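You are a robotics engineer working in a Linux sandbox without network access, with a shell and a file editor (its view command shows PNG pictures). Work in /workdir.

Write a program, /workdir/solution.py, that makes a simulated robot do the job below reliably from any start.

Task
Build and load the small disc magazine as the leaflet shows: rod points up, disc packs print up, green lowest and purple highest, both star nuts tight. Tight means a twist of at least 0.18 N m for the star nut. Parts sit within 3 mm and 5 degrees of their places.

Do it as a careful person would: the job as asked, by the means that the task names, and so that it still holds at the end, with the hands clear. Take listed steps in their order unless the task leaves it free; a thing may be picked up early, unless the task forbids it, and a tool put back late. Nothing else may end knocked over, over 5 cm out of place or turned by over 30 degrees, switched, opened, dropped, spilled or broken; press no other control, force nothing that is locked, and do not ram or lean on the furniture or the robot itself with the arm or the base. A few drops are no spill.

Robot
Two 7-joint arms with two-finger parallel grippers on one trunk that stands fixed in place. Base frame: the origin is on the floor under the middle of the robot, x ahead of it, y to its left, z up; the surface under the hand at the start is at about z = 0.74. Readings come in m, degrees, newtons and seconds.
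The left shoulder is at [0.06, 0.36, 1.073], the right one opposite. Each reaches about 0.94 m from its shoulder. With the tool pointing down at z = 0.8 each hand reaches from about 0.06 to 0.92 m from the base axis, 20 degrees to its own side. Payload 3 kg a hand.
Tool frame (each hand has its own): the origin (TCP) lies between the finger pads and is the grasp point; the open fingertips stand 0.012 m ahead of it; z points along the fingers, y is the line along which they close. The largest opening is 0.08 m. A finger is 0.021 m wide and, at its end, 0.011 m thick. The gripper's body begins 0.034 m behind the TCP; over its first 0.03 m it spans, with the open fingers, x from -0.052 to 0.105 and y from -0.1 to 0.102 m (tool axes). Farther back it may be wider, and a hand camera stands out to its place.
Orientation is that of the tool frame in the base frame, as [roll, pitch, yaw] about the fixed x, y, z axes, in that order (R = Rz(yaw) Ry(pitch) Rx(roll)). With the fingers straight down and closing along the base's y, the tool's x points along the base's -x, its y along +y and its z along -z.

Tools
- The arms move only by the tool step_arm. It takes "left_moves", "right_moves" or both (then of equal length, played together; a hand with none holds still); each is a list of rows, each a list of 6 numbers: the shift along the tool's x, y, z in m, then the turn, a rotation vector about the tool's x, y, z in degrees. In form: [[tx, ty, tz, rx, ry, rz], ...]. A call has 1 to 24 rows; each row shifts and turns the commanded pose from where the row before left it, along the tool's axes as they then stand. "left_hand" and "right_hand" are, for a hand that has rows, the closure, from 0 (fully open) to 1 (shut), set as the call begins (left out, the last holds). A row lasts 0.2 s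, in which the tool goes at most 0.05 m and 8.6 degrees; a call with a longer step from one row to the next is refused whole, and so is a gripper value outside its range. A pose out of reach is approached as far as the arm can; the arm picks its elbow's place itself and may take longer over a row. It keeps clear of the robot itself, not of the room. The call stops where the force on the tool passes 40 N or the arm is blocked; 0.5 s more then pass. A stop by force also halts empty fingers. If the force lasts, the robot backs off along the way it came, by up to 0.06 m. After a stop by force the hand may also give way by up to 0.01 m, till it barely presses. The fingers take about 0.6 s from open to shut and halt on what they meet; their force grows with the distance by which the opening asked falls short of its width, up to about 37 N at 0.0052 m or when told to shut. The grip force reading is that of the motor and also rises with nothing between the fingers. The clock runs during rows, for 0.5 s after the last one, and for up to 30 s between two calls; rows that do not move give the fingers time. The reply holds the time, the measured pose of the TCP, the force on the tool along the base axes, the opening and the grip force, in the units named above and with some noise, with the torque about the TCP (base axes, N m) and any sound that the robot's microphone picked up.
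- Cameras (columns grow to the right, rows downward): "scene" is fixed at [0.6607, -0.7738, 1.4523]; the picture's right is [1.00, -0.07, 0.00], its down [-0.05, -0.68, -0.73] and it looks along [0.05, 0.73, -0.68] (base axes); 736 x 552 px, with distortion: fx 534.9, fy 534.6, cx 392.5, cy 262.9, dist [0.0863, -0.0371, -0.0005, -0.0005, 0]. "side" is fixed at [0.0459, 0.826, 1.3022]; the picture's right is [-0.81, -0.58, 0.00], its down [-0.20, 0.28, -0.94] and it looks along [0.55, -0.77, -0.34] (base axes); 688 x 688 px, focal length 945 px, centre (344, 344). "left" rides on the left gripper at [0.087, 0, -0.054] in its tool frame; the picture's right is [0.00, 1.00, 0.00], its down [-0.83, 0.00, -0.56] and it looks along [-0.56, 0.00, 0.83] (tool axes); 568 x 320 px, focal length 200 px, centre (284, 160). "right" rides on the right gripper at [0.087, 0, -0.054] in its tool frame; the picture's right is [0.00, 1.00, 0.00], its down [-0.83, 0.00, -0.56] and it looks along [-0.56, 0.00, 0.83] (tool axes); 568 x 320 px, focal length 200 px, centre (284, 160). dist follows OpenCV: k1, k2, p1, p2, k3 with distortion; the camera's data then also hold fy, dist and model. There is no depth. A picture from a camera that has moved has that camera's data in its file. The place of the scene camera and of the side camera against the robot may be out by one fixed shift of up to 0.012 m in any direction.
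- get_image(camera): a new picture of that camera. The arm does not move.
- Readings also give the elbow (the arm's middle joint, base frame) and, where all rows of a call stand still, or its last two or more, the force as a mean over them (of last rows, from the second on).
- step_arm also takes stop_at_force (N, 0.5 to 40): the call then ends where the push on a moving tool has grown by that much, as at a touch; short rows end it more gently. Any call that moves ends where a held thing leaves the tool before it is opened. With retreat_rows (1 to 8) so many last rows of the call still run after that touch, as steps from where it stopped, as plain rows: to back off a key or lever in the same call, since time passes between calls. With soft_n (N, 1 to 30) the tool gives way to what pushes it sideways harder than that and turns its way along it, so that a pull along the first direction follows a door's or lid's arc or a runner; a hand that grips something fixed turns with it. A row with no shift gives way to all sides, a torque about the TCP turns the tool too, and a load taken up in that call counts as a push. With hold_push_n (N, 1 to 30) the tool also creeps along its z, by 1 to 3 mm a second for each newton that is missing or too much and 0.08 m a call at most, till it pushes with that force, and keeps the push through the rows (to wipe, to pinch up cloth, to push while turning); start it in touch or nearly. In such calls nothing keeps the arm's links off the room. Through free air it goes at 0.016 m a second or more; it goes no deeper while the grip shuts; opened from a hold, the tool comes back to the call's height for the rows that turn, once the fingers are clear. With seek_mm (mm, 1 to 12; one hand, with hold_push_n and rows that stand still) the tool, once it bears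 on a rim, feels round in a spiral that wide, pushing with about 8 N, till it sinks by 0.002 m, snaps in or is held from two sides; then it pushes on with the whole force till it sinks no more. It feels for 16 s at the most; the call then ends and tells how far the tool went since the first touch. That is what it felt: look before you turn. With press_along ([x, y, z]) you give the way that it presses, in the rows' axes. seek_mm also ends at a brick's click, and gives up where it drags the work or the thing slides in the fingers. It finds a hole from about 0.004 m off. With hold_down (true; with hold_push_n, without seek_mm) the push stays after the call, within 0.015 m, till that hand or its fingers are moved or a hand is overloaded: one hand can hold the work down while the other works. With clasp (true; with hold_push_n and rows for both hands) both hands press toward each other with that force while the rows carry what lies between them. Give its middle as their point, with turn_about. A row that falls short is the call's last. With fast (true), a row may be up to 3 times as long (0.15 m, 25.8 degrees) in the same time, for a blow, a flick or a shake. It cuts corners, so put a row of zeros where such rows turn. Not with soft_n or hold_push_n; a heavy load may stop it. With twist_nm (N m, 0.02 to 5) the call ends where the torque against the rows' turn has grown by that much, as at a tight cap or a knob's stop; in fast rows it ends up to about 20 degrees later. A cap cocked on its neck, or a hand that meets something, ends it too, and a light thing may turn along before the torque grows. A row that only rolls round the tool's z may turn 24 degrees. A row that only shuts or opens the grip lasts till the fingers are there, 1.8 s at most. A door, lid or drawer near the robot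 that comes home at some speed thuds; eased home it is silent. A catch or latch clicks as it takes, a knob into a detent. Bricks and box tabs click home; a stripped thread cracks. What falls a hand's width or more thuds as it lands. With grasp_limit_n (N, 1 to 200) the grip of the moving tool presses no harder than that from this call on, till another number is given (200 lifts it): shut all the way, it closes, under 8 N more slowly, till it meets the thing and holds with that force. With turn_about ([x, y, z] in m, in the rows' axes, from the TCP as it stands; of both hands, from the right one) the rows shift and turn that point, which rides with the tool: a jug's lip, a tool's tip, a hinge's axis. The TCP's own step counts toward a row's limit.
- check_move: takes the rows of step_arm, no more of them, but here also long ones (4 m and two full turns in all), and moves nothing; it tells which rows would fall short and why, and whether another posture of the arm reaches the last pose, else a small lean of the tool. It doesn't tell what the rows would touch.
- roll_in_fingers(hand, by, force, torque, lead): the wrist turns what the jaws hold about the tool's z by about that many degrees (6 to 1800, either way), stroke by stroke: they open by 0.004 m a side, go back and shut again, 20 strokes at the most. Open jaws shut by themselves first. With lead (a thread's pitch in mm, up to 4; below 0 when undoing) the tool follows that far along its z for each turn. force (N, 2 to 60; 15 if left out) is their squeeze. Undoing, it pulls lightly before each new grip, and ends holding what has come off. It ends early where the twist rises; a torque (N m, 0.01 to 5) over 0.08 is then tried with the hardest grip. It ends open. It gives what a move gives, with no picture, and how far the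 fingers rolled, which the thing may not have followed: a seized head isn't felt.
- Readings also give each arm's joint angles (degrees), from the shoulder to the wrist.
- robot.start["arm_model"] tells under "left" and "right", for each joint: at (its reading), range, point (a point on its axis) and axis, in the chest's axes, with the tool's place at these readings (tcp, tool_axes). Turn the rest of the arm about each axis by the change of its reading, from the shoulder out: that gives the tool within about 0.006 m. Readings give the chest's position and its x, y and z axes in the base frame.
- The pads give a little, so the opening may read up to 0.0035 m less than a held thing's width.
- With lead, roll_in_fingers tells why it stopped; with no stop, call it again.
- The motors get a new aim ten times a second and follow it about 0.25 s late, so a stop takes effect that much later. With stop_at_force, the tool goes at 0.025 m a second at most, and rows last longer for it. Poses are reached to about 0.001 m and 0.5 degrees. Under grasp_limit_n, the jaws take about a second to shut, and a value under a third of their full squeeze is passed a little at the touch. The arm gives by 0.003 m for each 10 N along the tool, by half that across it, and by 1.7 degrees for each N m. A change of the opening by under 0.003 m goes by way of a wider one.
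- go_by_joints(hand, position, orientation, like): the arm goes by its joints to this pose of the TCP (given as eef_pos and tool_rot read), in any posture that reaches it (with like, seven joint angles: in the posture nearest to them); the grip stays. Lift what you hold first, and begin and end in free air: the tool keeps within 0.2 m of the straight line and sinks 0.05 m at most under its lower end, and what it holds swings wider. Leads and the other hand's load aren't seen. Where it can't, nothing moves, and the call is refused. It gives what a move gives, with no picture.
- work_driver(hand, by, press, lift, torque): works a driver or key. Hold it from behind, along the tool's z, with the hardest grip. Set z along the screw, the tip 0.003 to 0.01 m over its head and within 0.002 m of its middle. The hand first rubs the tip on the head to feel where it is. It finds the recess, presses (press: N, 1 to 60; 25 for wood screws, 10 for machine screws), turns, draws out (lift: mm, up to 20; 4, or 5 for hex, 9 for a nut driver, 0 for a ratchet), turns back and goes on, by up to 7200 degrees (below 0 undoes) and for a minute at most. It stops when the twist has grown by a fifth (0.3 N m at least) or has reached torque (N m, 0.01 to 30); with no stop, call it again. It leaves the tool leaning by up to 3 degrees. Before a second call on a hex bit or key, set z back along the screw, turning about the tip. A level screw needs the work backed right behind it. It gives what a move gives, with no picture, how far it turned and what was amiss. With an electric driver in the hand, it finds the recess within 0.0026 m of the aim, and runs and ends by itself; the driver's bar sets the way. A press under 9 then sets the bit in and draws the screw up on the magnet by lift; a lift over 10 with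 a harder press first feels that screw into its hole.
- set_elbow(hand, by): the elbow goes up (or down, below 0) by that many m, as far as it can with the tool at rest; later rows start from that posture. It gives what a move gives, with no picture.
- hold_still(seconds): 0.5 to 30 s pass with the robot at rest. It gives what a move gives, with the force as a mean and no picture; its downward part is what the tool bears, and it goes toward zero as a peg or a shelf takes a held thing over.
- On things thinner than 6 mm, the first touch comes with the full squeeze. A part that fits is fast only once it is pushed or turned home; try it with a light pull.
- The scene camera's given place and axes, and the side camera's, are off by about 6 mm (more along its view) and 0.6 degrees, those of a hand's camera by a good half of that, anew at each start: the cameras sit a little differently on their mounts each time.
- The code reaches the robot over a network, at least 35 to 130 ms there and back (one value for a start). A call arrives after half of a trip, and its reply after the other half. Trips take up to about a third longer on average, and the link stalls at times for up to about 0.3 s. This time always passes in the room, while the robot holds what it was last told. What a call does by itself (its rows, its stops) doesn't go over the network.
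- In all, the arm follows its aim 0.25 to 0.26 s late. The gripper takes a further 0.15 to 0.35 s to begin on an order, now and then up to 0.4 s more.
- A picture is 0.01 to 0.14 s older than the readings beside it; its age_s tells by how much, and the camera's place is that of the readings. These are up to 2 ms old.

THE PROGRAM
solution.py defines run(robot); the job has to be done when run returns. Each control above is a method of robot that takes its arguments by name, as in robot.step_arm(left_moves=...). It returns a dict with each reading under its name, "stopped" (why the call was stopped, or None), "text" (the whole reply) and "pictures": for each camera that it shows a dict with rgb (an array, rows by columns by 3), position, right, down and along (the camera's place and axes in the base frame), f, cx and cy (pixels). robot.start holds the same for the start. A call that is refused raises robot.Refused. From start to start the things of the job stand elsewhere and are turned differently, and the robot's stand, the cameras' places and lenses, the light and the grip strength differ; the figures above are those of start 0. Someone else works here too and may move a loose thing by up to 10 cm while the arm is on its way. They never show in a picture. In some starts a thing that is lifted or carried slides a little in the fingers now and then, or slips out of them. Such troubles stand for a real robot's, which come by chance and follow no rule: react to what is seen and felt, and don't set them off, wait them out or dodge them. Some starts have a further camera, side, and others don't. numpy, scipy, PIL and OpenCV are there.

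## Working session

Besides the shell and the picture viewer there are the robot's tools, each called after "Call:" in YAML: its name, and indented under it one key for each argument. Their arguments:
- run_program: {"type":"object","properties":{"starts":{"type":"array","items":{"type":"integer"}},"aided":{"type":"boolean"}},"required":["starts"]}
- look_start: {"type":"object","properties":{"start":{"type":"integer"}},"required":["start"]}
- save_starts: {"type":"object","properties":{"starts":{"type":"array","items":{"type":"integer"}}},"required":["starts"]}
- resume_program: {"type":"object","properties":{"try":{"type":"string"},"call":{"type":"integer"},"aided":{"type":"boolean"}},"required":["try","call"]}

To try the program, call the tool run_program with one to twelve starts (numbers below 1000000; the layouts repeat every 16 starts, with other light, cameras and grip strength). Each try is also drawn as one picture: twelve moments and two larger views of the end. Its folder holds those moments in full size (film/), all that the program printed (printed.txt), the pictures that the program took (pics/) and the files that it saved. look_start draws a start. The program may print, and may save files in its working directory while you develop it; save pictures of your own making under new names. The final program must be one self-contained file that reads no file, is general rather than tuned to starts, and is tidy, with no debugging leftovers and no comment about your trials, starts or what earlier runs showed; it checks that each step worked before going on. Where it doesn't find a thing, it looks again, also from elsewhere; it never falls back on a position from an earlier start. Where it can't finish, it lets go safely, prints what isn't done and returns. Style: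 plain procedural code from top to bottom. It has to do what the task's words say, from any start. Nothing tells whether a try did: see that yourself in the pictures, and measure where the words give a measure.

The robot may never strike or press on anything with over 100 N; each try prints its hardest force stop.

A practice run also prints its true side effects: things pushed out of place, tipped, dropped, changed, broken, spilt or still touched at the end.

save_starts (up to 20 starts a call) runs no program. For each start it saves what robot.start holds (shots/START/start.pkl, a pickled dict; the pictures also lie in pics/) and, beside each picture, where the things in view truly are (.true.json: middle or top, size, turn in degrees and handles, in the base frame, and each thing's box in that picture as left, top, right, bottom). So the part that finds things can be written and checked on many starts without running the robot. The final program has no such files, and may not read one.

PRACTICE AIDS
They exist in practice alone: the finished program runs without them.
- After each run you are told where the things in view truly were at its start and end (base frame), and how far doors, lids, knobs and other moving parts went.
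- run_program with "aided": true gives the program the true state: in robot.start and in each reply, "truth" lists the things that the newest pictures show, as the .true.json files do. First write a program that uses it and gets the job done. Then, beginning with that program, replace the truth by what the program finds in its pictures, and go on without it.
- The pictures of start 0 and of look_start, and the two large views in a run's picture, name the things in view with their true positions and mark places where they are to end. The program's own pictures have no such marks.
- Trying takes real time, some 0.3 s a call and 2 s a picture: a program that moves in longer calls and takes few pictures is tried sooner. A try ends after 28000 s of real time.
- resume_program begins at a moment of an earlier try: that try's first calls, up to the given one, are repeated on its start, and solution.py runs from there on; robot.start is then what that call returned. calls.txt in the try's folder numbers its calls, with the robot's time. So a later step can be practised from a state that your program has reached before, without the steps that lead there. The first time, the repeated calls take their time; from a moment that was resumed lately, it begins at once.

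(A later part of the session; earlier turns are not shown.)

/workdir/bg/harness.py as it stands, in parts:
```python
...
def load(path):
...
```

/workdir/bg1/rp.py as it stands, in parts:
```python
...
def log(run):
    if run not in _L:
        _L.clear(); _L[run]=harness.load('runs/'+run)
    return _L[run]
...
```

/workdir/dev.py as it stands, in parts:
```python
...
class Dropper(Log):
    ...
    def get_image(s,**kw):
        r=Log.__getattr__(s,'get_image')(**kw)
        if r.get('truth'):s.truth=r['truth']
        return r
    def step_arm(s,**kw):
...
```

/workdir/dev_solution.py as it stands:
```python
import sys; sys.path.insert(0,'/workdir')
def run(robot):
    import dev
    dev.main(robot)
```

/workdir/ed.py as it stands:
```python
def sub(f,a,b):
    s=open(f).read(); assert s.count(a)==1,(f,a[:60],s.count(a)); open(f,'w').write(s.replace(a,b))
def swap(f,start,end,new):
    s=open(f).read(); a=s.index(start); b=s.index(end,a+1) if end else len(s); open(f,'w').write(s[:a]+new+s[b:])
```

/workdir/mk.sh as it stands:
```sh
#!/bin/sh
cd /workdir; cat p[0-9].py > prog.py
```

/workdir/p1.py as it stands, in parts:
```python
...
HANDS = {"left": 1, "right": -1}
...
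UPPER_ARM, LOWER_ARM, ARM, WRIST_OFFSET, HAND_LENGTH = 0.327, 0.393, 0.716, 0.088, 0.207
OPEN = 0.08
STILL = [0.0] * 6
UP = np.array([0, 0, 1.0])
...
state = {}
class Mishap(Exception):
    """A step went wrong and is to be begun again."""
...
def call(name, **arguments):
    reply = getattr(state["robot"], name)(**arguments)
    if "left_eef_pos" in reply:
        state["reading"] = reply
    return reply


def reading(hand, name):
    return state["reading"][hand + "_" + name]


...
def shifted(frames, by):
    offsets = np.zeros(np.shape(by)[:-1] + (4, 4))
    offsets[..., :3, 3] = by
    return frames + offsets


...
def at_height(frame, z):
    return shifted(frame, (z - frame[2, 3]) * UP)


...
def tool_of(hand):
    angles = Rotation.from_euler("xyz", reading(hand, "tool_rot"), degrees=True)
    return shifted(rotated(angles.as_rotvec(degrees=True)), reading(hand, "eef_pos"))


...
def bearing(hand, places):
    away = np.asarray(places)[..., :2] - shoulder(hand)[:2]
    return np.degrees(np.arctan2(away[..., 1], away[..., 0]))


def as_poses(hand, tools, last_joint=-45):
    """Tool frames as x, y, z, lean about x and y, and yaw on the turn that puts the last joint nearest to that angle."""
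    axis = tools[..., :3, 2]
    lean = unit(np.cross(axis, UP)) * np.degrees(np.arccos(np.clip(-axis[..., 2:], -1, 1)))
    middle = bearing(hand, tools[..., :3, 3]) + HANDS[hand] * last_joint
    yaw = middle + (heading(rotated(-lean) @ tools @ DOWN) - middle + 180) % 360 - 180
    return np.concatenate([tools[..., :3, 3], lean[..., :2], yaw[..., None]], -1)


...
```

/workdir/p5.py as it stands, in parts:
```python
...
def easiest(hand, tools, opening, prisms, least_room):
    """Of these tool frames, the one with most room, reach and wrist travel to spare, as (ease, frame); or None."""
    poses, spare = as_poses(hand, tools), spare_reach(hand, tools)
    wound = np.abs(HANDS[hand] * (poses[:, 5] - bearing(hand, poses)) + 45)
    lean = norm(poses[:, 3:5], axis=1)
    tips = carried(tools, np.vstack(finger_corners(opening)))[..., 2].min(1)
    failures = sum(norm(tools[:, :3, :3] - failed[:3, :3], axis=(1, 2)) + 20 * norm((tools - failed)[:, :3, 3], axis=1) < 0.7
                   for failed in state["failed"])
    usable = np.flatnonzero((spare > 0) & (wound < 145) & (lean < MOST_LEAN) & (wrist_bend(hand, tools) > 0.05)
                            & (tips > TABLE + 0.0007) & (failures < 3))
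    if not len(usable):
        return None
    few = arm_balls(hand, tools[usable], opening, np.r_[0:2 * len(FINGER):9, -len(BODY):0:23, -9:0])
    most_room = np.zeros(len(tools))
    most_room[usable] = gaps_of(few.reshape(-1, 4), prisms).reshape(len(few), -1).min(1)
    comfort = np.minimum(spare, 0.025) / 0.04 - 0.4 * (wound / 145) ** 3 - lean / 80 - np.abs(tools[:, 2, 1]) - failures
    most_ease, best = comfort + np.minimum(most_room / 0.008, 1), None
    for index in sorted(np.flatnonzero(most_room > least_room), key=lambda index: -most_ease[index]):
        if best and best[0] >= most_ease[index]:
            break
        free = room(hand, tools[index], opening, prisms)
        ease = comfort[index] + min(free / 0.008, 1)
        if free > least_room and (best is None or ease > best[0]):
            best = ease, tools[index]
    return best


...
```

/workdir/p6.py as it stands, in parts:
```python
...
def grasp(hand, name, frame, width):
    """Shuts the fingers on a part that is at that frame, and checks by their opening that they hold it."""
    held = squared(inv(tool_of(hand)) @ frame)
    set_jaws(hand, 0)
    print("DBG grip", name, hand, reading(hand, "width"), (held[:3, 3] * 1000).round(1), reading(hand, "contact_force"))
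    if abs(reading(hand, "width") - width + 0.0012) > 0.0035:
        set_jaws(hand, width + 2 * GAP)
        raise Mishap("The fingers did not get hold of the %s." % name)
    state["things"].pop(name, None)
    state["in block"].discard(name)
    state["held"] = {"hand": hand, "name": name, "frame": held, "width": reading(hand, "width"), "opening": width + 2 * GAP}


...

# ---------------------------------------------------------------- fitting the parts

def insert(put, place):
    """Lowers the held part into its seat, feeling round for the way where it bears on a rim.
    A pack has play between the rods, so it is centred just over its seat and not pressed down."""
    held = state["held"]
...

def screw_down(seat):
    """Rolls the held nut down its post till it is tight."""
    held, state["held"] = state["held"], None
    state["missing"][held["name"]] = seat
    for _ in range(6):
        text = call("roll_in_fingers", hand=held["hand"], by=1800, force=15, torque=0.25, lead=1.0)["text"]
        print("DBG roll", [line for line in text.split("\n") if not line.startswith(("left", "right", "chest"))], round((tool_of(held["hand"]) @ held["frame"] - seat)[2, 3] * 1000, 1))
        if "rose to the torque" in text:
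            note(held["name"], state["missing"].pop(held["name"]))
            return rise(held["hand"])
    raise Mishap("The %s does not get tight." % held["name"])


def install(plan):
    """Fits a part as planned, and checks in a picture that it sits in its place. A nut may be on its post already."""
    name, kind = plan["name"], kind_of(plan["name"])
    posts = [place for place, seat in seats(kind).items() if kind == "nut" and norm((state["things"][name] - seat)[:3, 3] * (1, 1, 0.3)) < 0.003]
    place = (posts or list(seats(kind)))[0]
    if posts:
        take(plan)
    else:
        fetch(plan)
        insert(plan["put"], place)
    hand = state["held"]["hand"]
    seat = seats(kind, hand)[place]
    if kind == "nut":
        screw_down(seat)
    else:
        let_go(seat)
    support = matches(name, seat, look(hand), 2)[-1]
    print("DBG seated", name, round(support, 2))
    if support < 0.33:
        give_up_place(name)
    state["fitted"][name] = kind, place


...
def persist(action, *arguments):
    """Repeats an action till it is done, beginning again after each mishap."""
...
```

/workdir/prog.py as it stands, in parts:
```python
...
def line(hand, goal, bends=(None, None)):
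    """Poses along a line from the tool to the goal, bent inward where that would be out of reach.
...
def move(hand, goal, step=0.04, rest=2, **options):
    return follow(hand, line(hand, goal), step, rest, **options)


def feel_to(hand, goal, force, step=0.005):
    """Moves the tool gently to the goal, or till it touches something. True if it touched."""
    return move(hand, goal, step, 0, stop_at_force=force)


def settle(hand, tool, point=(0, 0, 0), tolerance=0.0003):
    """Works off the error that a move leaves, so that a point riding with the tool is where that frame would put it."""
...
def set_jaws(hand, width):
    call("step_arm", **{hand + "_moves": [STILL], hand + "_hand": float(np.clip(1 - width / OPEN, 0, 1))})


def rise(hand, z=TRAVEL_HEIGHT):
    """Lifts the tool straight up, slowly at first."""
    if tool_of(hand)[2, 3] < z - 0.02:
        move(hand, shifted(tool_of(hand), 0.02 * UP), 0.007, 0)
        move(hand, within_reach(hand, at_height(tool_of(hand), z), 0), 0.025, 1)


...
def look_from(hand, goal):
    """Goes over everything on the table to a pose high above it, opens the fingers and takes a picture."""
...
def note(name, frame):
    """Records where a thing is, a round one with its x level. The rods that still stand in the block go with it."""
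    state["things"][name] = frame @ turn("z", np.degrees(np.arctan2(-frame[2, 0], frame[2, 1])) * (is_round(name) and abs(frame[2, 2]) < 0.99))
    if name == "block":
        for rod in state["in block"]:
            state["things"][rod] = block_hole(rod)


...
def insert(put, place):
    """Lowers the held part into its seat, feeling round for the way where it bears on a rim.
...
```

Call:
run_program:
  starts: [160,161]
  aided: true

```text
start 160: the program ran to its end; ended at 783 s after 248 calls; force stops 0; side effects: none; picture: runs/029_start160/film.png
truly, at the start (base frame, m): lift cylinder middle [0.653, 0.13, 0.764], turned 120.0 degrees; lift plate middle [0.643, 0.06, 0.747], turned -76.0 degrees; guide rod middle [0.795, 0.247, 0.801], turned -53.0 degrees; guide rod middle [0.822, 0.21, 0.801], turned -53.0 degrees; guide rod middle [0.85, 0.173, 0.801], turned -53.0 degrees; guide rod middle [0.878, 0.137, 0.801], turned -53.0 degrees; fine disc pack middle [0.66, -0.192, 0.747], turned -25.0 degrees; medium disc pack middle [0.787, -0.256, 0.747], turned -148.0 degrees; coarse disc pack middle [0.693, -0.297, 0.747], turned -18.0 degrees; ring plate middle [0.756, -0.41, 0.745], turned 160.0 degrees; star nut middle [0.747, -0.152, 0.749], turned -12.0 degrees; star nut middle [0.867, -0.063, 0.749], turned -118.0 degrees; rod block middle [0.836, 0.192, 0.754], turned -53.0 degrees
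truly, at the end (base frame, m): lift cylinder middle [0.653, 0.13, 0.764], turned 120.0 degrees; lift plate middle [0.643, 0.06, 0.747], turned -76.0 degrees; guide rod middle [0.795, 0.247, 0.801], turned -53.0 degrees; guide rod middle [0.822, 0.21, 0.801], turned -53.0 degrees; guide rod middle [0.85, 0.173, 0.801], turned -53.0 degrees; guide rod middle [0.878, 0.137, 0.801], turned -53.0 degrees; fine disc pack middle [0.66, -0.192, 0.747], turned -25.0 degrees; medium disc pack middle [0.787, -0.256, 0.747], turned -148.0 degrees; coarse disc pack middle [0.693, -0.297, 0.747], turned -18.0 degrees; ring plate middle [0.73, -0.031, 0.85], turned -90.0 degrees; star nut middle [0.73, -0.082, 0.864], turned -39.0 degrees; star nut middle [0.73, 0.022, 0.864], turned -117.0 degrees; rod block middle [0.836, 0.192, 0.754], turned -53.0 degrees; leaflet middle [1.084, -0.096, 0.873], turned -85.0 degrees
open [0.0, -0.06, -0.01] 0.0454
shut [-0.12, 0.27, -0.01] 0.0278 31.9 [179.7, -0.5, -82.6]
turn 1 [(-83.4, 0.13), (-84.5, 0.11), (-85.3, 0.2), (-86.4, 0.21), (-87.5, 0.24), (-88.2, 0.15), (-89.4, 0.22), (-90.3, 0.16), (-92.2, 0.32), (-94.4, 0.22), (-96.2, 0.38), (-98.2, 0.41), (-100.0, 0.12), (-102.2, 0.45), (-107.1, 0.13), (-112.3, 0.21), (-117.6, 0.03), (-122.5, -0.1)]
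turn -1 [(-122.0, -0.26), (-121.3, -0.3), (-120.0, -0.2), (-119.3, -0.19), (-118.0, -0.33), (-117.2, -0.36), (-116.0, -0.13), (-115.1, -0.05), (-113.1, -0.18), (-111.0, -0.02), (-109.1, -0.15), (-106.9, -0.03), (-104.8, -0.06), (-102.9, -0.15), (-97.8, 0.22), (-92.9, -0.04), (-87.9, -0.12), (-83.0, -0.18)]
open [0.01, -0.01, 0.0] 0.0447
shut [-0.2, 0.17, -0.05] 0.0283 31.3 [180.0, 0.0, -72.1]
turn -1 [(-71.2, -0.17), (-70.2, -0.11), (-69.3, -0.03), (-68.4, -0.14), (-67.5, -0.02), (-66.3, -0.09), (-65.4, -0.11), (-64.2, -0.06), (-62.3, -0.1), (-60.3, 0.01), (-58.4, -0.02), (-56.3, 0.0), (-54.3, -0.03), (-52.2, -0.07), (-47.3, -0.01), (-42.3, 0.02), (-37.2, 0.04), (-32.2, 0.0)]
turn 1 [(-33.1, -0.01), (-34.0, 0.07), (-35.0, 0.0), (-36.0, 0.04), (-37.1, 0.02), (-37.9, -0.04), (-39.0, 0.02), (-39.9, 0.03), (-42.3, -0.02), (-43.9, 0.01), (-46.2, -0.04), (-47.9, 0.07), (-50.2, 0.01), (-51.9, 0.01), (-57.0, 0.05), (-62.2, 0.03), (-67.1, 0.03), (-72.0, 0.17)]

start 161: the program ran to its end; ended at 746 s after 247 calls; force stops 0; side effects: none; picture: runs/029_start161/film.png
truly, at the start (base frame, m): lift cylinder middle [0.836, 0.159, 0.764], turned 126.0 degrees; lift plate middle [0.899, 0.305, 0.747], turned -134.0 degrees; guide rod middle [0.784, 0.485, 0.801], turned -88.0 degrees; guide rod middle [0.786, 0.439, 0.801], turned -88.0 degrees; guide rod middle [0.788, 0.393, 0.801], turned -88.0 degrees; guide rod middle [0.79, 0.347, 0.801], turned -88.0 degrees; fine disc pack middle [0.68, -0.105, 0.747], turned -168.0 degrees; medium disc pack middle [0.615, 0.209, 0.747], turned 50.0 degrees; coarse disc pack middle [0.665, 0.026, 0.747], turned -57.0 degrees; ring plate middle [0.819, -0.057, 0.745], turned 86.0 degrees; star nut middle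 [0.893, 0.152, 0.749], turned 23.0 degrees; star nut middle [0.661, 0.121, 0.749], turned 128.0 degrees
truly, at the end (base frame, m): lift cylinder middle [0.836, 0.159, 0.764], turned 126.0 degrees; lift plate middle [0.899, 0.305, 0.747], turned -134.0 degrees; guide rod middle [0.784, 0.485, 0.801], turned -88.0 degrees; guide rod middle [0.786, 0.439, 0.801], turned -88.0 degrees; guide rod middle [0.788, 0.393, 0.801], turned -88.0 degrees; guide rod middle [0.79, 0.347, 0.801], turned -88.0 degrees; fine disc pack middle [0.68, -0.105, 0.747], turned -168.0 degrees; medium disc pack middle [0.615, 0.209, 0.747], turned 50.0 degrees; coarse disc pack middle [0.665, 0.026, 0.747], turned -57.0 degrees; ring plate middle [0.731, 0.17, 0.85], turned 90.0 degrees; star nut middle [0.73, 0.222, 0.864], turned -31.0 degrees; star nut middle [0.73, 0.118, 0.864], turned 68.0 degrees; rod block middle [0.787, 0.416, 0.754], turned -88.0 degrees; worn disc middle [0.72, -0.65, 0.754], turned -50.0 degrees; leaflet middle [1.076, 0.144, 0.873], turned -82.0 degrees; new disc middle [0.75, -0.84, 0.848], turned -90.0 degrees
open [-0.01, -0.01, 0.03] 0.0446
shut [0.14, 0.06, 0.05] 0.0279 31.6 [-179.6, -0.3, 147.0]
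turn 1 [(146.3, 0.11), (145.6, 0.3), (144.4, 0.21), (143.5, 0.23), (142.6, 0.24), (141.5, 0.18), (140.6, 0.23), (139.5, 0.15), (137.6, 0.23), (135.6, 0.25), (133.6, 0.37), (131.7, 0.26), (129.5, 0.26), (127.7, 0.22), (122.3, 0.16), (117.3, 0.23), (112.3, 0.08), (107.3, 0.15)]
turn -1 [(107.4, -0.24), (108.6, -0.34), (109.6, -0.31), (110.5, -0.18), (111.6, -0.42), (112.5, -0.22), (113.7, -0.23), (114.7, -0.19), (116.6, -0.21), (118.8, -0.13), (120.6, -0.11), (123.1, -0.12), (124.7, -0.17), (126.8, -0.21), (131.9, -0.11), (137.1, -0.1), (142.0, -0.08), (147.2, -0.01)]
open [-0.01, 0.0, 0.04] 0.0445
shut [0.26, 0.01, -0.06] 0.0278 31.7 [179.5, -0.4, 163.2]
turn -1 [(164.1, -0.25), (165.0, -0.09), (165.9, -0.11), (166.9, 0.02), (168.1, -0.06), (168.9, -0.1), (170.0, -0.05), (170.9, -0.1), (173.0, -0.08), (175.0, 0.01), (177.1, -0.09), (179.2, -0.04), (-178.8, -0.05), (-176.8, 0.0), (-171.9, 0.0), (-167.0, 0.01), (-161.8, -0.01), (-156.9, 0.04)]
turn 1 [(-157.9, 0.02), (-158.7, 0.01), (-159.7, -0.03), (-160.7, 0.03), (-161.7, 0.01), (-162.7, -0.03), (-163.7, 0.03), (-164.7, 0.0), (-166.7, 0.02), (-168.5, -0.01), (-170.5, 0.06), (-172.7, 0.06), (-174.6, 0.06), (-176.7, 0.02), (178.1, 0.03), (173.3, 0.03), (168.5, 0.08), (163.5, 0.28)]
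```

```bash
cd /workdir; cat > x.py <<'EOF'
from rp import *
L=log('029_start160')
for i,(n,kw,r) in enumerate(L):
    if n=='roll_in_fingers':
        print(i,kw,[l for l in r['text'].split('\n') if not l.startswith(('left','chest'))]); print([k for k in r if not k.startswith(('left','right'))])
        last=i
for n,kw,r in L[last:]:
    if r.get('truth'):print([t for t in r['truth'] if 'nut' in t['name']]);break
EOF
python x.py | cut -c1-900; cat runs/029_start160/printed.txt | tail -5 | cut -c1-300
```

```text
107 {'hand': 'right', 'by': 1800, 'force': 15, 'torque': 0.25, 'lead': 1.0} ['time: 263.2', 'right_eef_pos: [0.7288, -0.0816, 0.8796]', 'right_tool_rot: [179.8, -0.1, 89.6]', 'right_contact_force: [0.6, -0.1, -0.2]', 'right_mean force: [0.48, 0.2, -0.19]', 'right_torque: [0.0, 0.0, 0.0]', 'right_width: 0.0451', 'right_grasp_force: 0.0', 'right_joint angles: [31.6, 44.0, -11.6, 82.6, 10.0, 54.1, 107.7]', 'right_elbow: [0.3057, -0.2288, 1.2439]', 'fingers rolled: 1060.0', 'strokes: 7']
['stopped', 'text', 'time', 'chest position', 'chest axes', 'fingers rolled', 'strokes', 'truth', 'pictures']
108 {'hand': 'right', 'by': 1800, 'force': 15, 'torque': 0.25, 'lead': 1.0} ['time: 328.1', 'right_eef_pos: [0.73, -0.0831, 0.8768]', 'right_tool_rot: [-179.5, 0.7, 89.1]', 'right_contact_force: [0.6, 1.1, 0.7]', 'right_mean force: [-0.19, 0.09, -0.1]', 'right_torque: [-0.01, 0.02, -0.02]', 'right_width: 0.0451', 'right_grasp_force: 0.1', 'right_joint angles: [32.8, 45.1, -13.5, 81.2, 11.1, 55.7, 107.7]', 'right_elbow: [0.3053, -0.2245, 1.2364]', 'fingers rolled: 900.0', 'strokes: 6']
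['stopped', 'text', 'time', 'chest position', 'chest axes', 'fingers rolled', 'strokes', 'truth', 'pictures']
109 {'hand': 'right', 'by': 1800, 'force': 15, 'torque': 0.25, 'lead': 1.0} ['time: 365.6', 'right_eef_pos: [0.7301, -0.0828, 0.8755]', 'right_tool_rot: [179.7, -0.6, -82.6]', 'right_contact_force: [-0.3, -0.1, 0.0]', 'right_mean force: [-0.03, -0.13, -0.24]', 'right_torque: [0.01, -0.03, -0.03]', 'right_width: 0.0454', 'right_grasp_force: 0.0', 'right_joint angles: [7.8, 46.1, 19.5, 81.3, -17.4, 56.0, -65.7]', 'right_elbow: [0.3331, -0.2938, 1.2343]', 'fingers rolled: 209.0', 'strokes: 4', 'stopped: the twist at the wrist rose to the torque asked for']
['stopped', 'text', 'time', 'chest position', 'chest axes', 'fingers rolled', 'strokes', 'truth', 'pictures']
203 {'hand': 'right', 'by': 1800, 'force': 15, 'torque': 0.25, 'lead': 1.0} ['time: 617.2', 'right_eef_pos: [0.73, 0.0217, 0.8781]', 'right_tool_rot: [-179.7, 0.2, 104.4]', 'right_contact_force: [-0.1, 0.0, 0.3]', 'right_mean force: [0.07, 0.04, 0.06]', 'right_torque: [-0.01, 0.0, 0.01]', 'right_width: 0.0449', 'right_grasp_force: 0.0', 'right_joint angles: [36.0, 55.1, -10.3, 62.6, 9.3, 63.4, 101.4]', 'right_elbow: [0.3146, -0.1893, 1.1848]', 'fingers rolled: 1050.0', 'strokes: 7']
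['stopped', 'text', 'time', 'chest position', 'chest axes', 'fingers rolled', 'strokes', 'truth', 'pictures']
204 {'hand': 'right', 'by': 1800, 'force': 15, 'torque': 0.25, 'lead': 1.0} ['time: 681.0', 'right_eef_pos: [0.7299, 0.0221, 0.8751]', 'right_tool_rot: [180.0, -0.4, 103.8]', 'right_contact_force: [0.2, 0.5, -0.6]', 'right_mean force: [0.14, 0.03, 0.04]', 'right_torque: [-0.04, -0.01, 0.01]', 'right_width: 0.0446', 'right_grasp_force: 0.1', 'right_joint angles: [36.0, 55.0, -10.3, 63.4, 9.9, 62.3, 101.6]', 'right_elbow: [0.3153, -0.192, 1.1887]', 'fingers rolled: 900.0', 'strokes: 6']
['stopped', 'text', 'time', 'chest position', 'chest axes', 'fingers rolled', 'strokes', 'truth', 'pictures']
205 {'hand': 'right', 'by': 1800, 'force': 15, 'torque': 0.25, 'lead': 1.0} ['time: 717.2', 'right_eef_pos: [0.7303, 0.0208, 0.8739]', 'right_tool_rot: [179.9, 0.0, -72.1]', 'right_contact_force: [-0.2, -0.4, -0.9]', 'right_mean force: [-0.05, 0.08, -0.18]', 'right_torque: [0.03, 0.02, 0.02]', 'right_width: 0.0447', 'right_grasp_force: 0.1', 'right_joint angles: [18.0, 56.4, 19.1, 63.0, -17.7, 63.4, -70.9]', 'right_elbow: [0.3422, -0.2395, 1.1809]', 'fingers rolled: 234.0', 'strokes: 4', 'stopped: the twist at the wrist rose to the torque asked for']
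['stopped', 'text', 'time', 'chest position', 'chest axes', 'fingers rolled', 'strokes', 'truth', 'pictures']
[{'name': 'star nut', 'centre': [0.73, -0.082, 0.864], 'size': [0.03, 0.03, 0.018], 'yaw': -39.0, 'tilt': 0, 'foot_top_z': [0.855, 0.873]}, {'name': 'star nut', 'centre': [0.73, 0.022, 0.864], 'size': [0.03, 0.03, 0.018], 'yaw': -117.0, 'tilt': 0, 'foot_top_z': [0.855, 0.873]}]
turn -1 [(-122.0, -0.26), (-121.3, -0.3), (-120.0, -0.2), (-119.3, -0.19), (-118.0, -0.33), (-117.2, -0.36), (-116.0, -0.13), (-115.1, -0.05), (-113.1, -0.18), (-111.0, -0.02), (-109.1, -0.15), (-106.9, -0.03), (-104.8, -0.06), (-102.9, -0.15), (-97.8, 0.22), (-92.9, -0.04), (-87.9, -0.12), (-83.0, 
open [0.01, -0.01, 0.0] 0.0447
shut [-0.2, 0.17, -0.05] 0.0283 31.3 [180.0, 0.0, -72.1]
turn -1 [(-71.2, -0.17), (-70.2, -0.11), (-69.3, -0.03), (-68.4, -0.14), (-67.5, -0.02), (-66.3, -0.09), (-65.4, -0.11), (-64.2, -0.06), (-62.3, -0.1), (-60.3, 0.01), (-58.4, -0.02), (-56.3, 0.0), (-54.3, -0.03), (-52.2, -0.07), (-47.3, -0.01), (-42.3, 0.02), (-37.2, 0.04), (-32.2, 0.0)]
turn 1 [(-33.1, -0.01), (-34.0, 0.07), (-35.0, 0.0), (-36.0, 0.04), (-37.1, 0.02), (-37.9, -0.04), (-39.0, 0.02), (-39.9, 0.03), (-42.3, -0.02), (-43.9, 0.01), (-46.2, -0.04), (-47.9, 0.07), (-50.2, 0.01), (-51.9, 0.01), (-57.0, 0.05), (-62.2, 0.03), (-67.1, 0.03), (-72.0, 0.17)]
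```

```bash
cd /workdir; cat > x.py <<'EOF'
from rp import *
for run in('029_start160','029_start161'):
  L=log(run)
  for i,(n,kw,r) in enumerate(L):
    if n=='roll_in_fingers' and 'rose' in r['text']:
        h=kw['hand'];out=[]
        for n2,kw2,q in L[i:i+42]:
            T=[t for t in q.get('truth') or [] if 'nut' in t['name'] and norm(np.subtract(t['centre'],q[h+'_eef_pos']))<.03] if h+'_eef_pos' in q else []
            if T:out.append('%.0f/%.0f:%.2f'%(q[h+'_tool_rot'][2],T[0]['yaw'],q[h+'_torque'][2]))
        print(run,i,' '.join(out))
EOF
python x.py
```

```text
029_start160 109 -83/-38:-0.03 -83/-38:-0.01 -83/-38:0.03 -83/-38:-0.01 -83/-38:0.13 -84/-39:0.11 -85/-40:0.20 -86/-41:0.21 -88/-41:0.24 -88/-42:0.15 -89/-43:0.22 -90/-43:0.16 -92/-45:0.32 -94/-47:0.22 -96/-48:0.38 -98/-50:0.41 -100/-51:0.12 -102/-53:0.45 -107/-53:0.13 -112/-53:0.21 -118/-54:0.03 -122/-54:-0.10 -122/-53:-0.26 -121/-53:-0.30 -120/-52:-0.20 -119/-52:-0.19 -118/-52:-0.33 -117/-51:-0.36 -116/-51:-0.13 -115/-51:-0.05 -113/-50:-0.18 -111/-50:-0.02 -109/-50:-0.15 -107/-49:-0.03 -105/-49:-0.06 -103/-49:-0.15 -98/-49:0.22 -93/-48:-0.04 -88/-44:-0.12 -83/-39:-0.18 -82/-39:0.01
029_start160 205 -72/-117:0.02 -72/-117:0.00 -72/-117:-0.04 -72/-117:-0.05 -71/-116:-0.17 -70/-115:-0.11 -69/-115:-0.03 -68/-114:-0.14 -68/-113:-0.02 -66/-112:-0.09 -65/-111:-0.11 -64/-110:-0.06 -62/-108:-0.10 -60/-106:0.01 -58/-104:-0.02 -56/-102:0.00 -54/-100:-0.03 -52/-98:-0.07 -47/-93:-0.01 -42/-88:0.02 -37/-83:0.04 -32/-78:0.00 -33/-79:-0.01 -34/-80:0.07 -35/-81:0.00 -36/-82:0.04 -37/-83:0.02 -38/-83:-0.04 -39/-84:0.02 -40/-85:0.03 -42/-88:-0.02 -44/-89:0.01 -46/-92:-0.04 -48/-93:0.07 -50/-96:0.01 -52/-97:0.01 -57/-103:0.05 -62/-108:0.03 -67/-113:0.03 -72/-117:0.17 -72/-117:0.01
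029_start161 117 147/43:0.03 147/43:0.03 147/43:0.06 147/43:0.05 146/42:0.11 146/41:0.30 144/41:0.21 144/40:0.23 143/39:0.24 142/38:0.18 141/38:0.23 140/37:0.15 138/35:0.23 136/34:0.25 134/33:0.37 132/32:0.26 130/31:0.26 128/31:0.22 122/31:0.16 117/31:0.23 112/30:0.08 107/30:0.15 107/31:-0.24 109/31:-0.34 110/31:-0.31 110/32:-0.18 112/33:-0.42 112/34:-0.22 114/35:-0.23 115/35:-0.19 117/37:-0.21 119/39:-0.13 121/41:-0.11 123/43:-0.12 125/45:-0.17 127/47:-0.21 132/52:-0.11 137/58:-0.10 142/63:-0.08 147/68:-0.01 147/68:0.02
029_start161 204 163/-32:0.02 163/-32:0.04 163/-32:0.22 163/-32:-0.06 164/-32:-0.25 165/-31:-0.09 166/-30:-0.11 167/-29:0.02 168/-28:-0.06 169/-27:-0.10 170/-26:-0.05 171/-25:-0.10 173/-23:-0.08 175/-21:0.01 177/-19:-0.09 179/-17:-0.04 -179/-15:-0.05 -177/-13:0.00 -172/-8:0.00 -167/-3:0.01 -162/2:-0.01 -157/7:0.04 -158/6:0.02 -159/5:0.01 -160/4:-0.03 -161/3:0.03 -162/2:0.01 -163/1:-0.03 -164/0:0.03 -165/-1:0.00 -167/-3:0.02 -168/-5:-0.01 -170/-7:0.06 -173/-9:0.06 -175/-11:0.06 -177/-13:0.02 178/-18:0.03 173/-22:0.03 168/-27:0.08 164/-31:0.28 164/-31:-0.01
```

```bash
cd /workdir; grep -n roll runs/029_start160/calls.txt | cut -c1-200;  grep -n roll runs/029_start161/calls.txt | cut -c1-200; cat > exp7.py <<'EOF'
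"""from a resumed moment just before the last roll: rolls with rising torques"""
import numpy as np
def go(robot,h,torques):
    def yaw(q):
        T=[t for t in q.get('truth') or [] if 'nut' in t['name'] and np.linalg.norm(np.subtract(t['centre'],q[h+'_eef_pos']))<.03];return T[0]['yaw'] if T else None
    print('start',yaw(robot.get_image(camera=h)|robot.start) if 0 else yaw(robot.start))
    for tq,by in torques:
        r=robot.roll_in_fingers(hand=h,by=by,force=15,torque=tq,lead=1.0)
        print(tq,by,yaw(r),[l for l in r['text'].split('\n') if not l.startswith(('left','right','chest'))],r[h+'_eef_pos'])
    robot.step_arm(**{h+'_moves':[[0.]*6],h+'_hand':1.});out=[]
    for a in [0]+[-3]*16:
        q=robot.step_arm(**{h+'_moves':[[0,0,0,0,0,a]]});out.append('%s:%.2f'%(yaw(q),q[h+'_torque'][2]))
    print(' '.join(out),q[h+'_grasp_force'])
EOF
cat > solution.py <<'EOF'
import sys; sys.path.insert(0,'/workdir')
def run(robot):
    import exp7
    exp7.go(robot,'right',[(.25,1800),(.25,180),(.3,180),(.35,180),(.4,180),(.5,180)])
EOF
```

```text
107:107 263.2 s roll_in_fingers
108:108 328.1 s roll_in_fingers
109:109 365.6 s roll_in_fingers
203:203 617.2 s roll_in_fingers
204:204 681.0 s roll_in_fingers
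205:205 717.2 s roll_in_fingers
115:115 278.3 s roll_in_fingers
116:116 341.4 s roll_in_fingers
117:117 377.0 s roll_in_fingers
202:202 579.5 s roll_in_fingers
203:203 642.9 s roll_in_fingers
204:204 678.3 s roll_in_fingers
```

Call:
resume_program:
  try: "runs/029_start160"
  call: 108
  aided: true

```text
start 160: the program ran to its end; ended at 488 s after 24 calls; force stops 0; side effects: loader nut0 is still touched; picture: runs/030_start160/film.png
truly, at the start (base frame, m): lift cylinder middle [0.653, 0.13, 0.764], turned 120.0 degrees; lift plate middle [0.643, 0.06, 0.747], turned -76.0 degrees; guide rod middle [0.795, 0.247, 0.801], turned -53.0 degrees; guide rod middle [0.822, 0.21, 0.801], turned -53.0 degrees; guide rod middle [0.85, 0.173, 0.801], turned -53.0 degrees; guide rod middle [0.878, 0.137, 0.801], turned -53.0 degrees; fine disc pack middle [0.66, -0.192, 0.747], turned -25.0 degrees; medium disc pack middle [0.787, -0.256, 0.747], turned -148.0 degrees; coarse disc pack middle [0.693, -0.297, 0.747], turned -18.0 degrees; ring plate middle [0.756, -0.41, 0.745], turned 160.0 degrees; star nut middle [0.747, -0.152, 0.749], turned -12.0 degrees; star nut middle [0.867, -0.063, 0.749], turned -118.0 degrees; rod block middle [0.836, 0.192, 0.754], turned -53.0 degrees
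truly, at the end (base frame, m): lift cylinder middle [0.653, 0.13, 0.764], turned 120.0 degrees; lift plate middle [0.643, 0.06, 0.747], turned -76.0 degrees; guide rod middle [0.795, 0.247, 0.801], turned -53.0 degrees; guide rod middle [0.822, 0.21, 0.801], turned -53.0 degrees; guide rod middle [0.85, 0.173, 0.801], turned -53.0 degrees; guide rod middle [0.878, 0.137, 0.801], turned -53.0 degrees; fine disc pack middle [0.66, -0.192, 0.747], turned -25.0 degrees; medium disc pack middle [0.787, -0.256, 0.747], turned -148.0 degrees; coarse disc pack middle [0.693, -0.297, 0.747], turned -18.0 degrees; ring plate middle [0.73, -0.031, 0.85], turned -90.0 degrees; star nut middle [0.73, -0.082, 0.865], turned 2.0 degrees; star nut middle [0.867, -0.063, 0.749], turned -118.0 degrees; rod block middle [0.836, 0.192, 0.754], turned -53.0 degrees; leaflet middle [1.084, -0.096, 0.873], turned -85.0 degrees
start -174.0
0.25 1800 -39.0 ['time: 364.4', 'fingers rolled: 209.0', 'strokes: 4', 'stopped: the twist at the wrist rose to the torque asked for'] [0.73, -0.0817, 0.8775]
0.25 180 -41.0 ['time: 376.9', 'fingers rolled: 1.0', 'strokes: 2', 'stopped: the twist at the wrist rose to the torque asked for'] [0.7301, -0.082, 0.8775]
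0.3 180 -43.0 ['time: 404.6', 'fingers rolled: 120.0', 'strokes: 4', 'stopped: the twist at the wrist rose to the torque asked for'] [0.7301, -0.0822, 0.8775]
0.35 180 -44.0 ['time: 433.9', 'fingers rolled: 140.0', 'strokes: 4', 'stopped: the twist at the wrist rose to the torque asked for'] [0.7299, -0.0825, 0.8769]
0.4 180 -44.0 ['time: 452.1', 'fingers rolled: 79.0', 'strokes: 3', 'stopped: the twist at the wrist rose to the torque asked for'] [0.7301, -0.0824, 0.8769]
0.5 180 -45.0 ['time: 472.6', 'fingers rolled: 180.0', 'strokes: 2'] [0.7311, -0.0829, 0.877]
-45.0:-0.02 -43.0:-0.24 -40.0:-0.21 -37.0:-0.22 -34.0:-0.20 -31.0:-0.20 -28.0:-0.15 -25.0:-0.18 -22.0:-0.08 -19.0:-0.10 -16.0:-0.05 -13.0:-0.02 -10.0:-0.06 -6.0:-0.05 -4.0:0.00 -1.0:0.00 2.0:-0.02 31.6
```

```bash
cd /workdir; cat > exp7.py <<'EOF'
"""from a resumed moment just before the last roll: roll, tighten by hand at several phases, measure by loosening"""
import numpy as np
def go(robot,h,phases):
    def yaw(q):
        T=[t for t in q.get('truth') or [] if 'nut' in t['name'] and np.linalg.norm(np.subtract(t['centre'],q[h+'_eef_pos']))<.03];return int(T[0]['yaw']) if T else None
    def turn(a,n=1,**k):return robot.step_arm(**{h+'_moves':[[0,0,0,0,0,a]]*n},**k)
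    for ph in phases:
        r=robot.roll_in_fingers(hand=h,by=1800,force=15,torque=.25,lead=1.0)
        print('ROLL',yaw(r),r['fingers rolled'],'rose' in r['text'],'j7',r[h+'_joint angles'][6])
        turn(-ph/3,3);q=turn(0,**{h+'_hand':1.});print(' phase',ph,'rel',round((q[h+'_tool_rot'][2]-yaw(q))%60),'w',q[h+'_width'],q[h+'_grasp_force']);out=[]
        for a in [3]*12:
            q=turn(a);out.append('%s:%d/%.1f'%(yaw(q),q[h+'_torque'][2]*100,q[h+'_width']*1000))
        print(' T',' '.join(out));out=[]
        turn(0,**{h+'_hand':.45});turn(-(q[h+'_tool_rot'][2]*0+8)/1,1);turn(0,**{h+'_hand':1.})
        for a in [-5]*14:
            q=turn(a);out.append('%s:%d'%(yaw(q),q[h+'_torque'][2]*100))
        print(' L',' '.join(out));turn(0,**{h+'_hand':.45})
EOF
cat > solution.py <<'EOF'
import sys; sys.path.insert(0,'/workdir')
def run(robot):
    import exp7,importlib;importlib.reload(exp7)
    exp7.go(robot,'right',[0,12,24,36,48,60])
EOF
ls runs/029_start160/pics | tail -12
```

```text
207_right.json
207_right.png
210_right.json
210_right.png
213_right.json
213_right.png
219_right.json
219_right.png
221_right.json
221_right.png
285_right.json
285_right.png
```

Call:
resume_program:
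  try: "runs/029_start160"
  call: 108
  aided: true

```text
start 160: the program ran to its end; ended at 637 s after 198 calls; force stops 0; side effects: none; picture: runs/031_start160/film.png
truly, at the start (base frame, m): lift cylinder middle [0.653, 0.13, 0.764], turned 120.0 degrees; lift plate middle [0.643, 0.06, 0.747], turned -76.0 degrees; guide rod middle [0.795, 0.247, 0.801], turned -53.0 degrees; guide rod middle [0.822, 0.21, 0.801], turned -53.0 degrees; guide rod middle [0.85, 0.173, 0.801], turned -53.0 degrees; guide rod middle [0.878, 0.137, 0.801], turned -53.0 degrees; fine disc pack middle [0.66, -0.192, 0.747], turned -25.0 degrees; medium disc pack middle [0.787, -0.256, 0.747], turned -148.0 degrees; coarse disc pack middle [0.693, -0.297, 0.747], turned -18.0 degrees; ring plate middle [0.756, -0.41, 0.745], turned 160.0 degrees; star nut middle [0.747, -0.152, 0.749], turned -12.0 degrees; star nut middle [0.867, -0.063, 0.749], turned -118.0 degrees; rod block middle [0.836, 0.192, 0.754], turned -53.0 degrees
truly, at the end (base frame, m): lift cylinder middle [0.653, 0.13, 0.764], turned 120.0 degrees; lift plate middle [0.643, 0.06, 0.747], turned -76.0 degrees; guide rod middle [0.795, 0.247, 0.801], turned -53.0 degrees; guide rod middle [0.822, 0.21, 0.801], turned -53.0 degrees; guide rod middle [0.85, 0.173, 0.801], turned -53.0 degrees; guide rod middle [0.878, 0.137, 0.801], turned -53.0 degrees; fine disc pack middle [0.66, -0.192, 0.747], turned -25.0 degrees; medium disc pack middle [0.787, -0.256, 0.747], turned -148.0 degrees; coarse disc pack middle [0.693, -0.297, 0.747], turned -18.0 degrees; ring plate middle [0.73, -0.031, 0.85], turned -90.0 degrees; star nut middle [0.73, -0.082, 0.864], turned -26.0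 degrees; star nut middle [0.867, -0.063, 0.749], turned -118.0 degrees; rod block middle [0.836, 0.192, 0.754], turned -53.0 degrees; leaflet middle [1.084, -0.096, 0.873], turned -85.0 degrees
ROLL -39 209.0 True j7 -65.2
 phase 0 rel 16 w 0.0281 32.8
 T -41:18/28.1 -43:34/28.1 -45:35/28.2 -47:39/28.2 -49:41/28.4 -52:49/28.4 -53:41/28.5 -54:28/28.5 -54:35/29.0 -54:30/29.0 -54:30/29.0 -54:24/29.0
 L -54:-18 -54:-17 -54:-46 -50:-27 -45:-32 -40:-22 -35:-20 -30:-7 -25:-10 -20:-13 -15:-2 -10:2 -5:0 0:0
ROLL -40 37.0 True j7 -119.0
 phase 12 rel 26 w 0.029 32.3
 T -40:10/28.8 -40:14/28.3 -40:18/28.2 -40:23/28.2 -42:23/28.2 -44:28/28.3 -46:33/28.3 -49:36/28.3 -51:28/28.1 -53:52/28.1 -54:36/28.7 -54:40/28.7
 L -54:-34 -50:-34 -45:-36 -40:-23 -35:-8 -30:-14 -25:-14 -19:-1 -15:-7 -10:-3 -4:1 1:4 6:-2 11:-1
ROLL -39 52.0 True j7 -148.4
 phase 24 rel 9 w 0.0286 32.2
 T -41:19/28.6 -44:40/28.6 -47:37/28.6 -49:32/28.5 -49:28/28.8 -49:35/28.8 -49:26/28.8 -49:25/28.8 -50:20/28.6 -50:12/28.4 -50:21/28.3 -50:30/28.3
 L -45:-30 -41:-22 -36:-19 -30:-21 -25:-14 -21:-10 -15:-7 -10:1 -5:0 0:-4 5:2 10:3 15:-1 20:2
ROLL -45 313.0 True j7 -85.5
 phase 36 rel 19 w 0.0282 32.0
 T -45:15/28.2 -46:35/28.1 -47:24/28.2 -49:39/28.1 -51:47/28.1 -53:44/28.1 -54:31/28.6 -54:41/28.7 -54:26/28.8 -54:33/28.9 -54:25/28.8 -54:24/28.7
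 L -54:-23 -54:-15 -54:-22 -52:-38 -47:-28 -42:-31 -37:-23 -32:-7 -27:-10 -22:-11 -17:-8 -12:-2 -7:1 -2:-1
ROLL -37 21.0 True j7 -122.6
 phase 48 rel 4 w 0.0288 32.3
 T -39:20/28.8 -42:38/28.8 -43:28/28.8 -43:24/28.8 -44:19/29.1 -44:10/29.0 -44:8/28.3 -44:21/28.3 -44:39/28.2 -46:30/28.3 -49:33/28.3 -51:41/28.3
 L -47:-19 -42:-33 -36:-11 -31:-4 -26:-6 -21:-4 -16:-3 -11:-1 -6:1 -1:-4 4:-3 9:2 15:-1 20:1
ROLL -37 63.0 True j7 -150.6
 phase 60 rel 45 w 0.0281 31.8
 T -40:27/28.1 -42:36/28.1 -44:36/28.1 -46:39/28.2 -49:41/28.2 -51:48/28.5 -53:46/28.5 -54:45/28.5 -54:39/29.0 -54:30/28.8 -54:30/28.9 -54:25/28.8
 L -54:-21 -54:-17 -54:-43 -49:-28 -44:-18 -39:-12 -34:-22 -29:-15 -27:-2 -27:-15 -27:-1 -27:-5 -26:1 -26:1
```

```bash
cd /workdir; cat > x.py <<'EOF'
from rp import *
import os
for run in sorted(os.listdir('runs')):
  if run[:3] not in('026','028','025') or 'DBG roll' not in (open('runs/%s/dbg.txt'%run).read() if os.path.exists('runs/%s/dbg.txt'%run) else ''):continue
  try:L=log(run)
  except Exception as e:continue
  print(run,[(kw['hand'][0],round(r[kw['hand']+'_joint angles'][6]),round(r['fingers rolled'])) for n,kw,r in L if n=='roll_in_fingers' and 'rose' in r['text']],'grip',max(r.get('left_grasp_force',0) for _,_,r in L),max(r.get('right_grasp_force',0) for _,_,r in L))
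print(L[0][2]['arm_model']['left']['range'])
EOF
python x.py
```

```text
028_start150 [('r', -67, 209), ('r', -56, 249)] grip 27.9 27.6
028_start155 [('l', -7, 209), ('l', -134, 62)] grip 27.8 27.6
028_start156 [('r', -58, 209), ('r', -65, 234)] grip 30.9 30.9
028_start157 [('r', -78, 209), ('l', -2, 209)] grip 24.8 24.6
[[-164.0, 164.0], [-99.0, 99.0], [-164.0, 164.0], [6.0, 174.0], [-164.0, 164.0], [-33.0, 179.0], [-209.0, 119.0]]
```

```bash
cd /workdir; cat > /tmp/e.py <<'EOF'
import sys; sys.path.insert(0,'/workdir')
from ed import *
swap('p6.py','def screw_down(seat):','def install(plan):','''def tighten(hand):
    """Turns a seated nut on with the hardest grip, till it resists well or slips in the fingers. Gives the twist reached."""
    opening, twists = reading(hand, "width"), [0, 0]
    if HANDS[hand] * (reading(hand, "joint angles")[6] - MID_WRIST) < 0:
        move(hand, tool_of(hand) @ turn("z", -60))
    set_jaws(hand, 0)
    while len(twists) < 22 and np.mean(twists[-3:]) < FIRM_TWIST:
        twists.append(call("step_arm", **{hand + "_moves": [[0, 0, 0, 0, 0, 3]]})[hand + "_torque"][2])
    print("DBG twists", hand, twists[2:], reading(hand, "grasp_force"), reading(hand, "contact_force"))
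    set_jaws(hand, opening)
    return np.convolve(twists, np.ones(3) / 3).max()


def screw_down(seat):
    """Rolls the held nut down its post, and tightens it."""
    held, state["held"] = state["held"], None
    state["missing"][held["name"]] = seat
    for _ in range(6):
        text = call("roll_in_fingers", hand=held["hand"], by=1800, force=15, torque=0.25, lead=1.0)["text"]
        print("DBG roll", [line for line in text.split("\\n") if not line.startswith(("left", "right", "chest"))], round((tool_of(held["hand"]) @ held["frame"] - seat)[2, 3] * 1000, 1))
        if "rose to the torque" in text and tighten(held["hand"]) > LEAST_TWIST:
            note(held["name"], state["missing"].pop(held["name"]))
            return rise(held["hand"])
    raise Mishap("The %s does not get tight." % held["name"])


''')
sub('p6.py','''# ---------------------------------------------------------------- fitting the parts
''','''# ---------------------------------------------------------------- fitting the parts

LEAST_TWIST, FIRM_TWIST = 0.22, 0.35

''')
sub('p1.py','def as_poses(hand, tools, last_joint=-45):','def as_poses(hand, tools, last_joint=MID_WRIST):')
sub('p1.py','OPEN = 0.08\n','MID_WRIST = -45\nOPEN = 0.08\n')
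sub('p5.py','- bearing(hand, poses)) + 45)','- bearing(hand, poses)) - MID_WRIST)')
EOF
python /tmp/e.py; ./mk.sh; cat > exp6.py <<'EOF'
"""ring and nuts only; at the end the twist that each nut holds is measured by loosening it"""
import numpy as np
def go(P,robot,mode,p):
    S=P.state;S.clear();S.update({"robot": robot, "reading": robot.start, "bases": {}, "fitted": {}, "missing": {}, "held": None,"in block": set(P.BLOCK_HOLES), "shifted": set(), "failed": [],"dragged":[]})
    P.plan_ahead=lambda *a:None;P.STEPS=("ring","nut","nut","rod")
    t0=P.tighten;where=[]
    def yaw(h):
        q=S['reading'];T=[t for t in q.get('truth') or [] if 'nut' in t['name'] and np.linalg.norm(np.subtract(t['centre'],q[h+'_eef_pos']))<.03];return int(T[0]['yaw']) if T else None
    def tighten(h):
        a=yaw(h);r=t0(h);where.append((h,P.tool_of(h)));p('tighten',h,a,'->',yaw(h),round(r,2));return r
    P.tighten=tighten
    P.persist(P.find_everything)
    for step in range(3):P.persist(P.do_step,step)
    for h,T in where:
        P.look_from(h,P.at_height(T,.95));P.set_jaws(h,.045);P.move(h,P.shifted(T,.02*P.UP),.02);P.settle(h,P.shifted(T,.02*P.UP));P.feel_to(h,T,5);P.settle(h,T);P.set_jaws(h,0);out=[]
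        for a in [-4]*14:
            q=P.call('step_arm',**{h+'_moves':[[0,0,0,0,0,a]]});out.append('%s:%d'%(yaw(h),q[h+'_torque'][2]*100))
        p('L',h,' '.join(out),q[h+'_grasp_force']);P.set_jaws(h,.045);P.rise(h)
EOF
python - <<'EOF'
import json
m=json.load(open('/workdir/modes.json'))
for k in('157','155','162'):m[k]={'exp':'exp6'}
json.dump(m,open('/workdir/modes.json','w'))
EOF
cp dev_solution.py solution.py; grep -n "LEAST_TWIST, FIRM" -B3 -A5 p6.py
```

```text
133-
134-# ---------------------------------------------------------------- fitting the parts
135-
136:LEAST_TWIST, FIRM_TWIST = 0.22, 0.35
137-
138-
139-def insert(put, place):
140-    """Lowers the held part into its seat, feeling round for the way where it bears on a rim.
141-    A pack has play between the rods, so it is centred just over its seat and not pressed down."""
```

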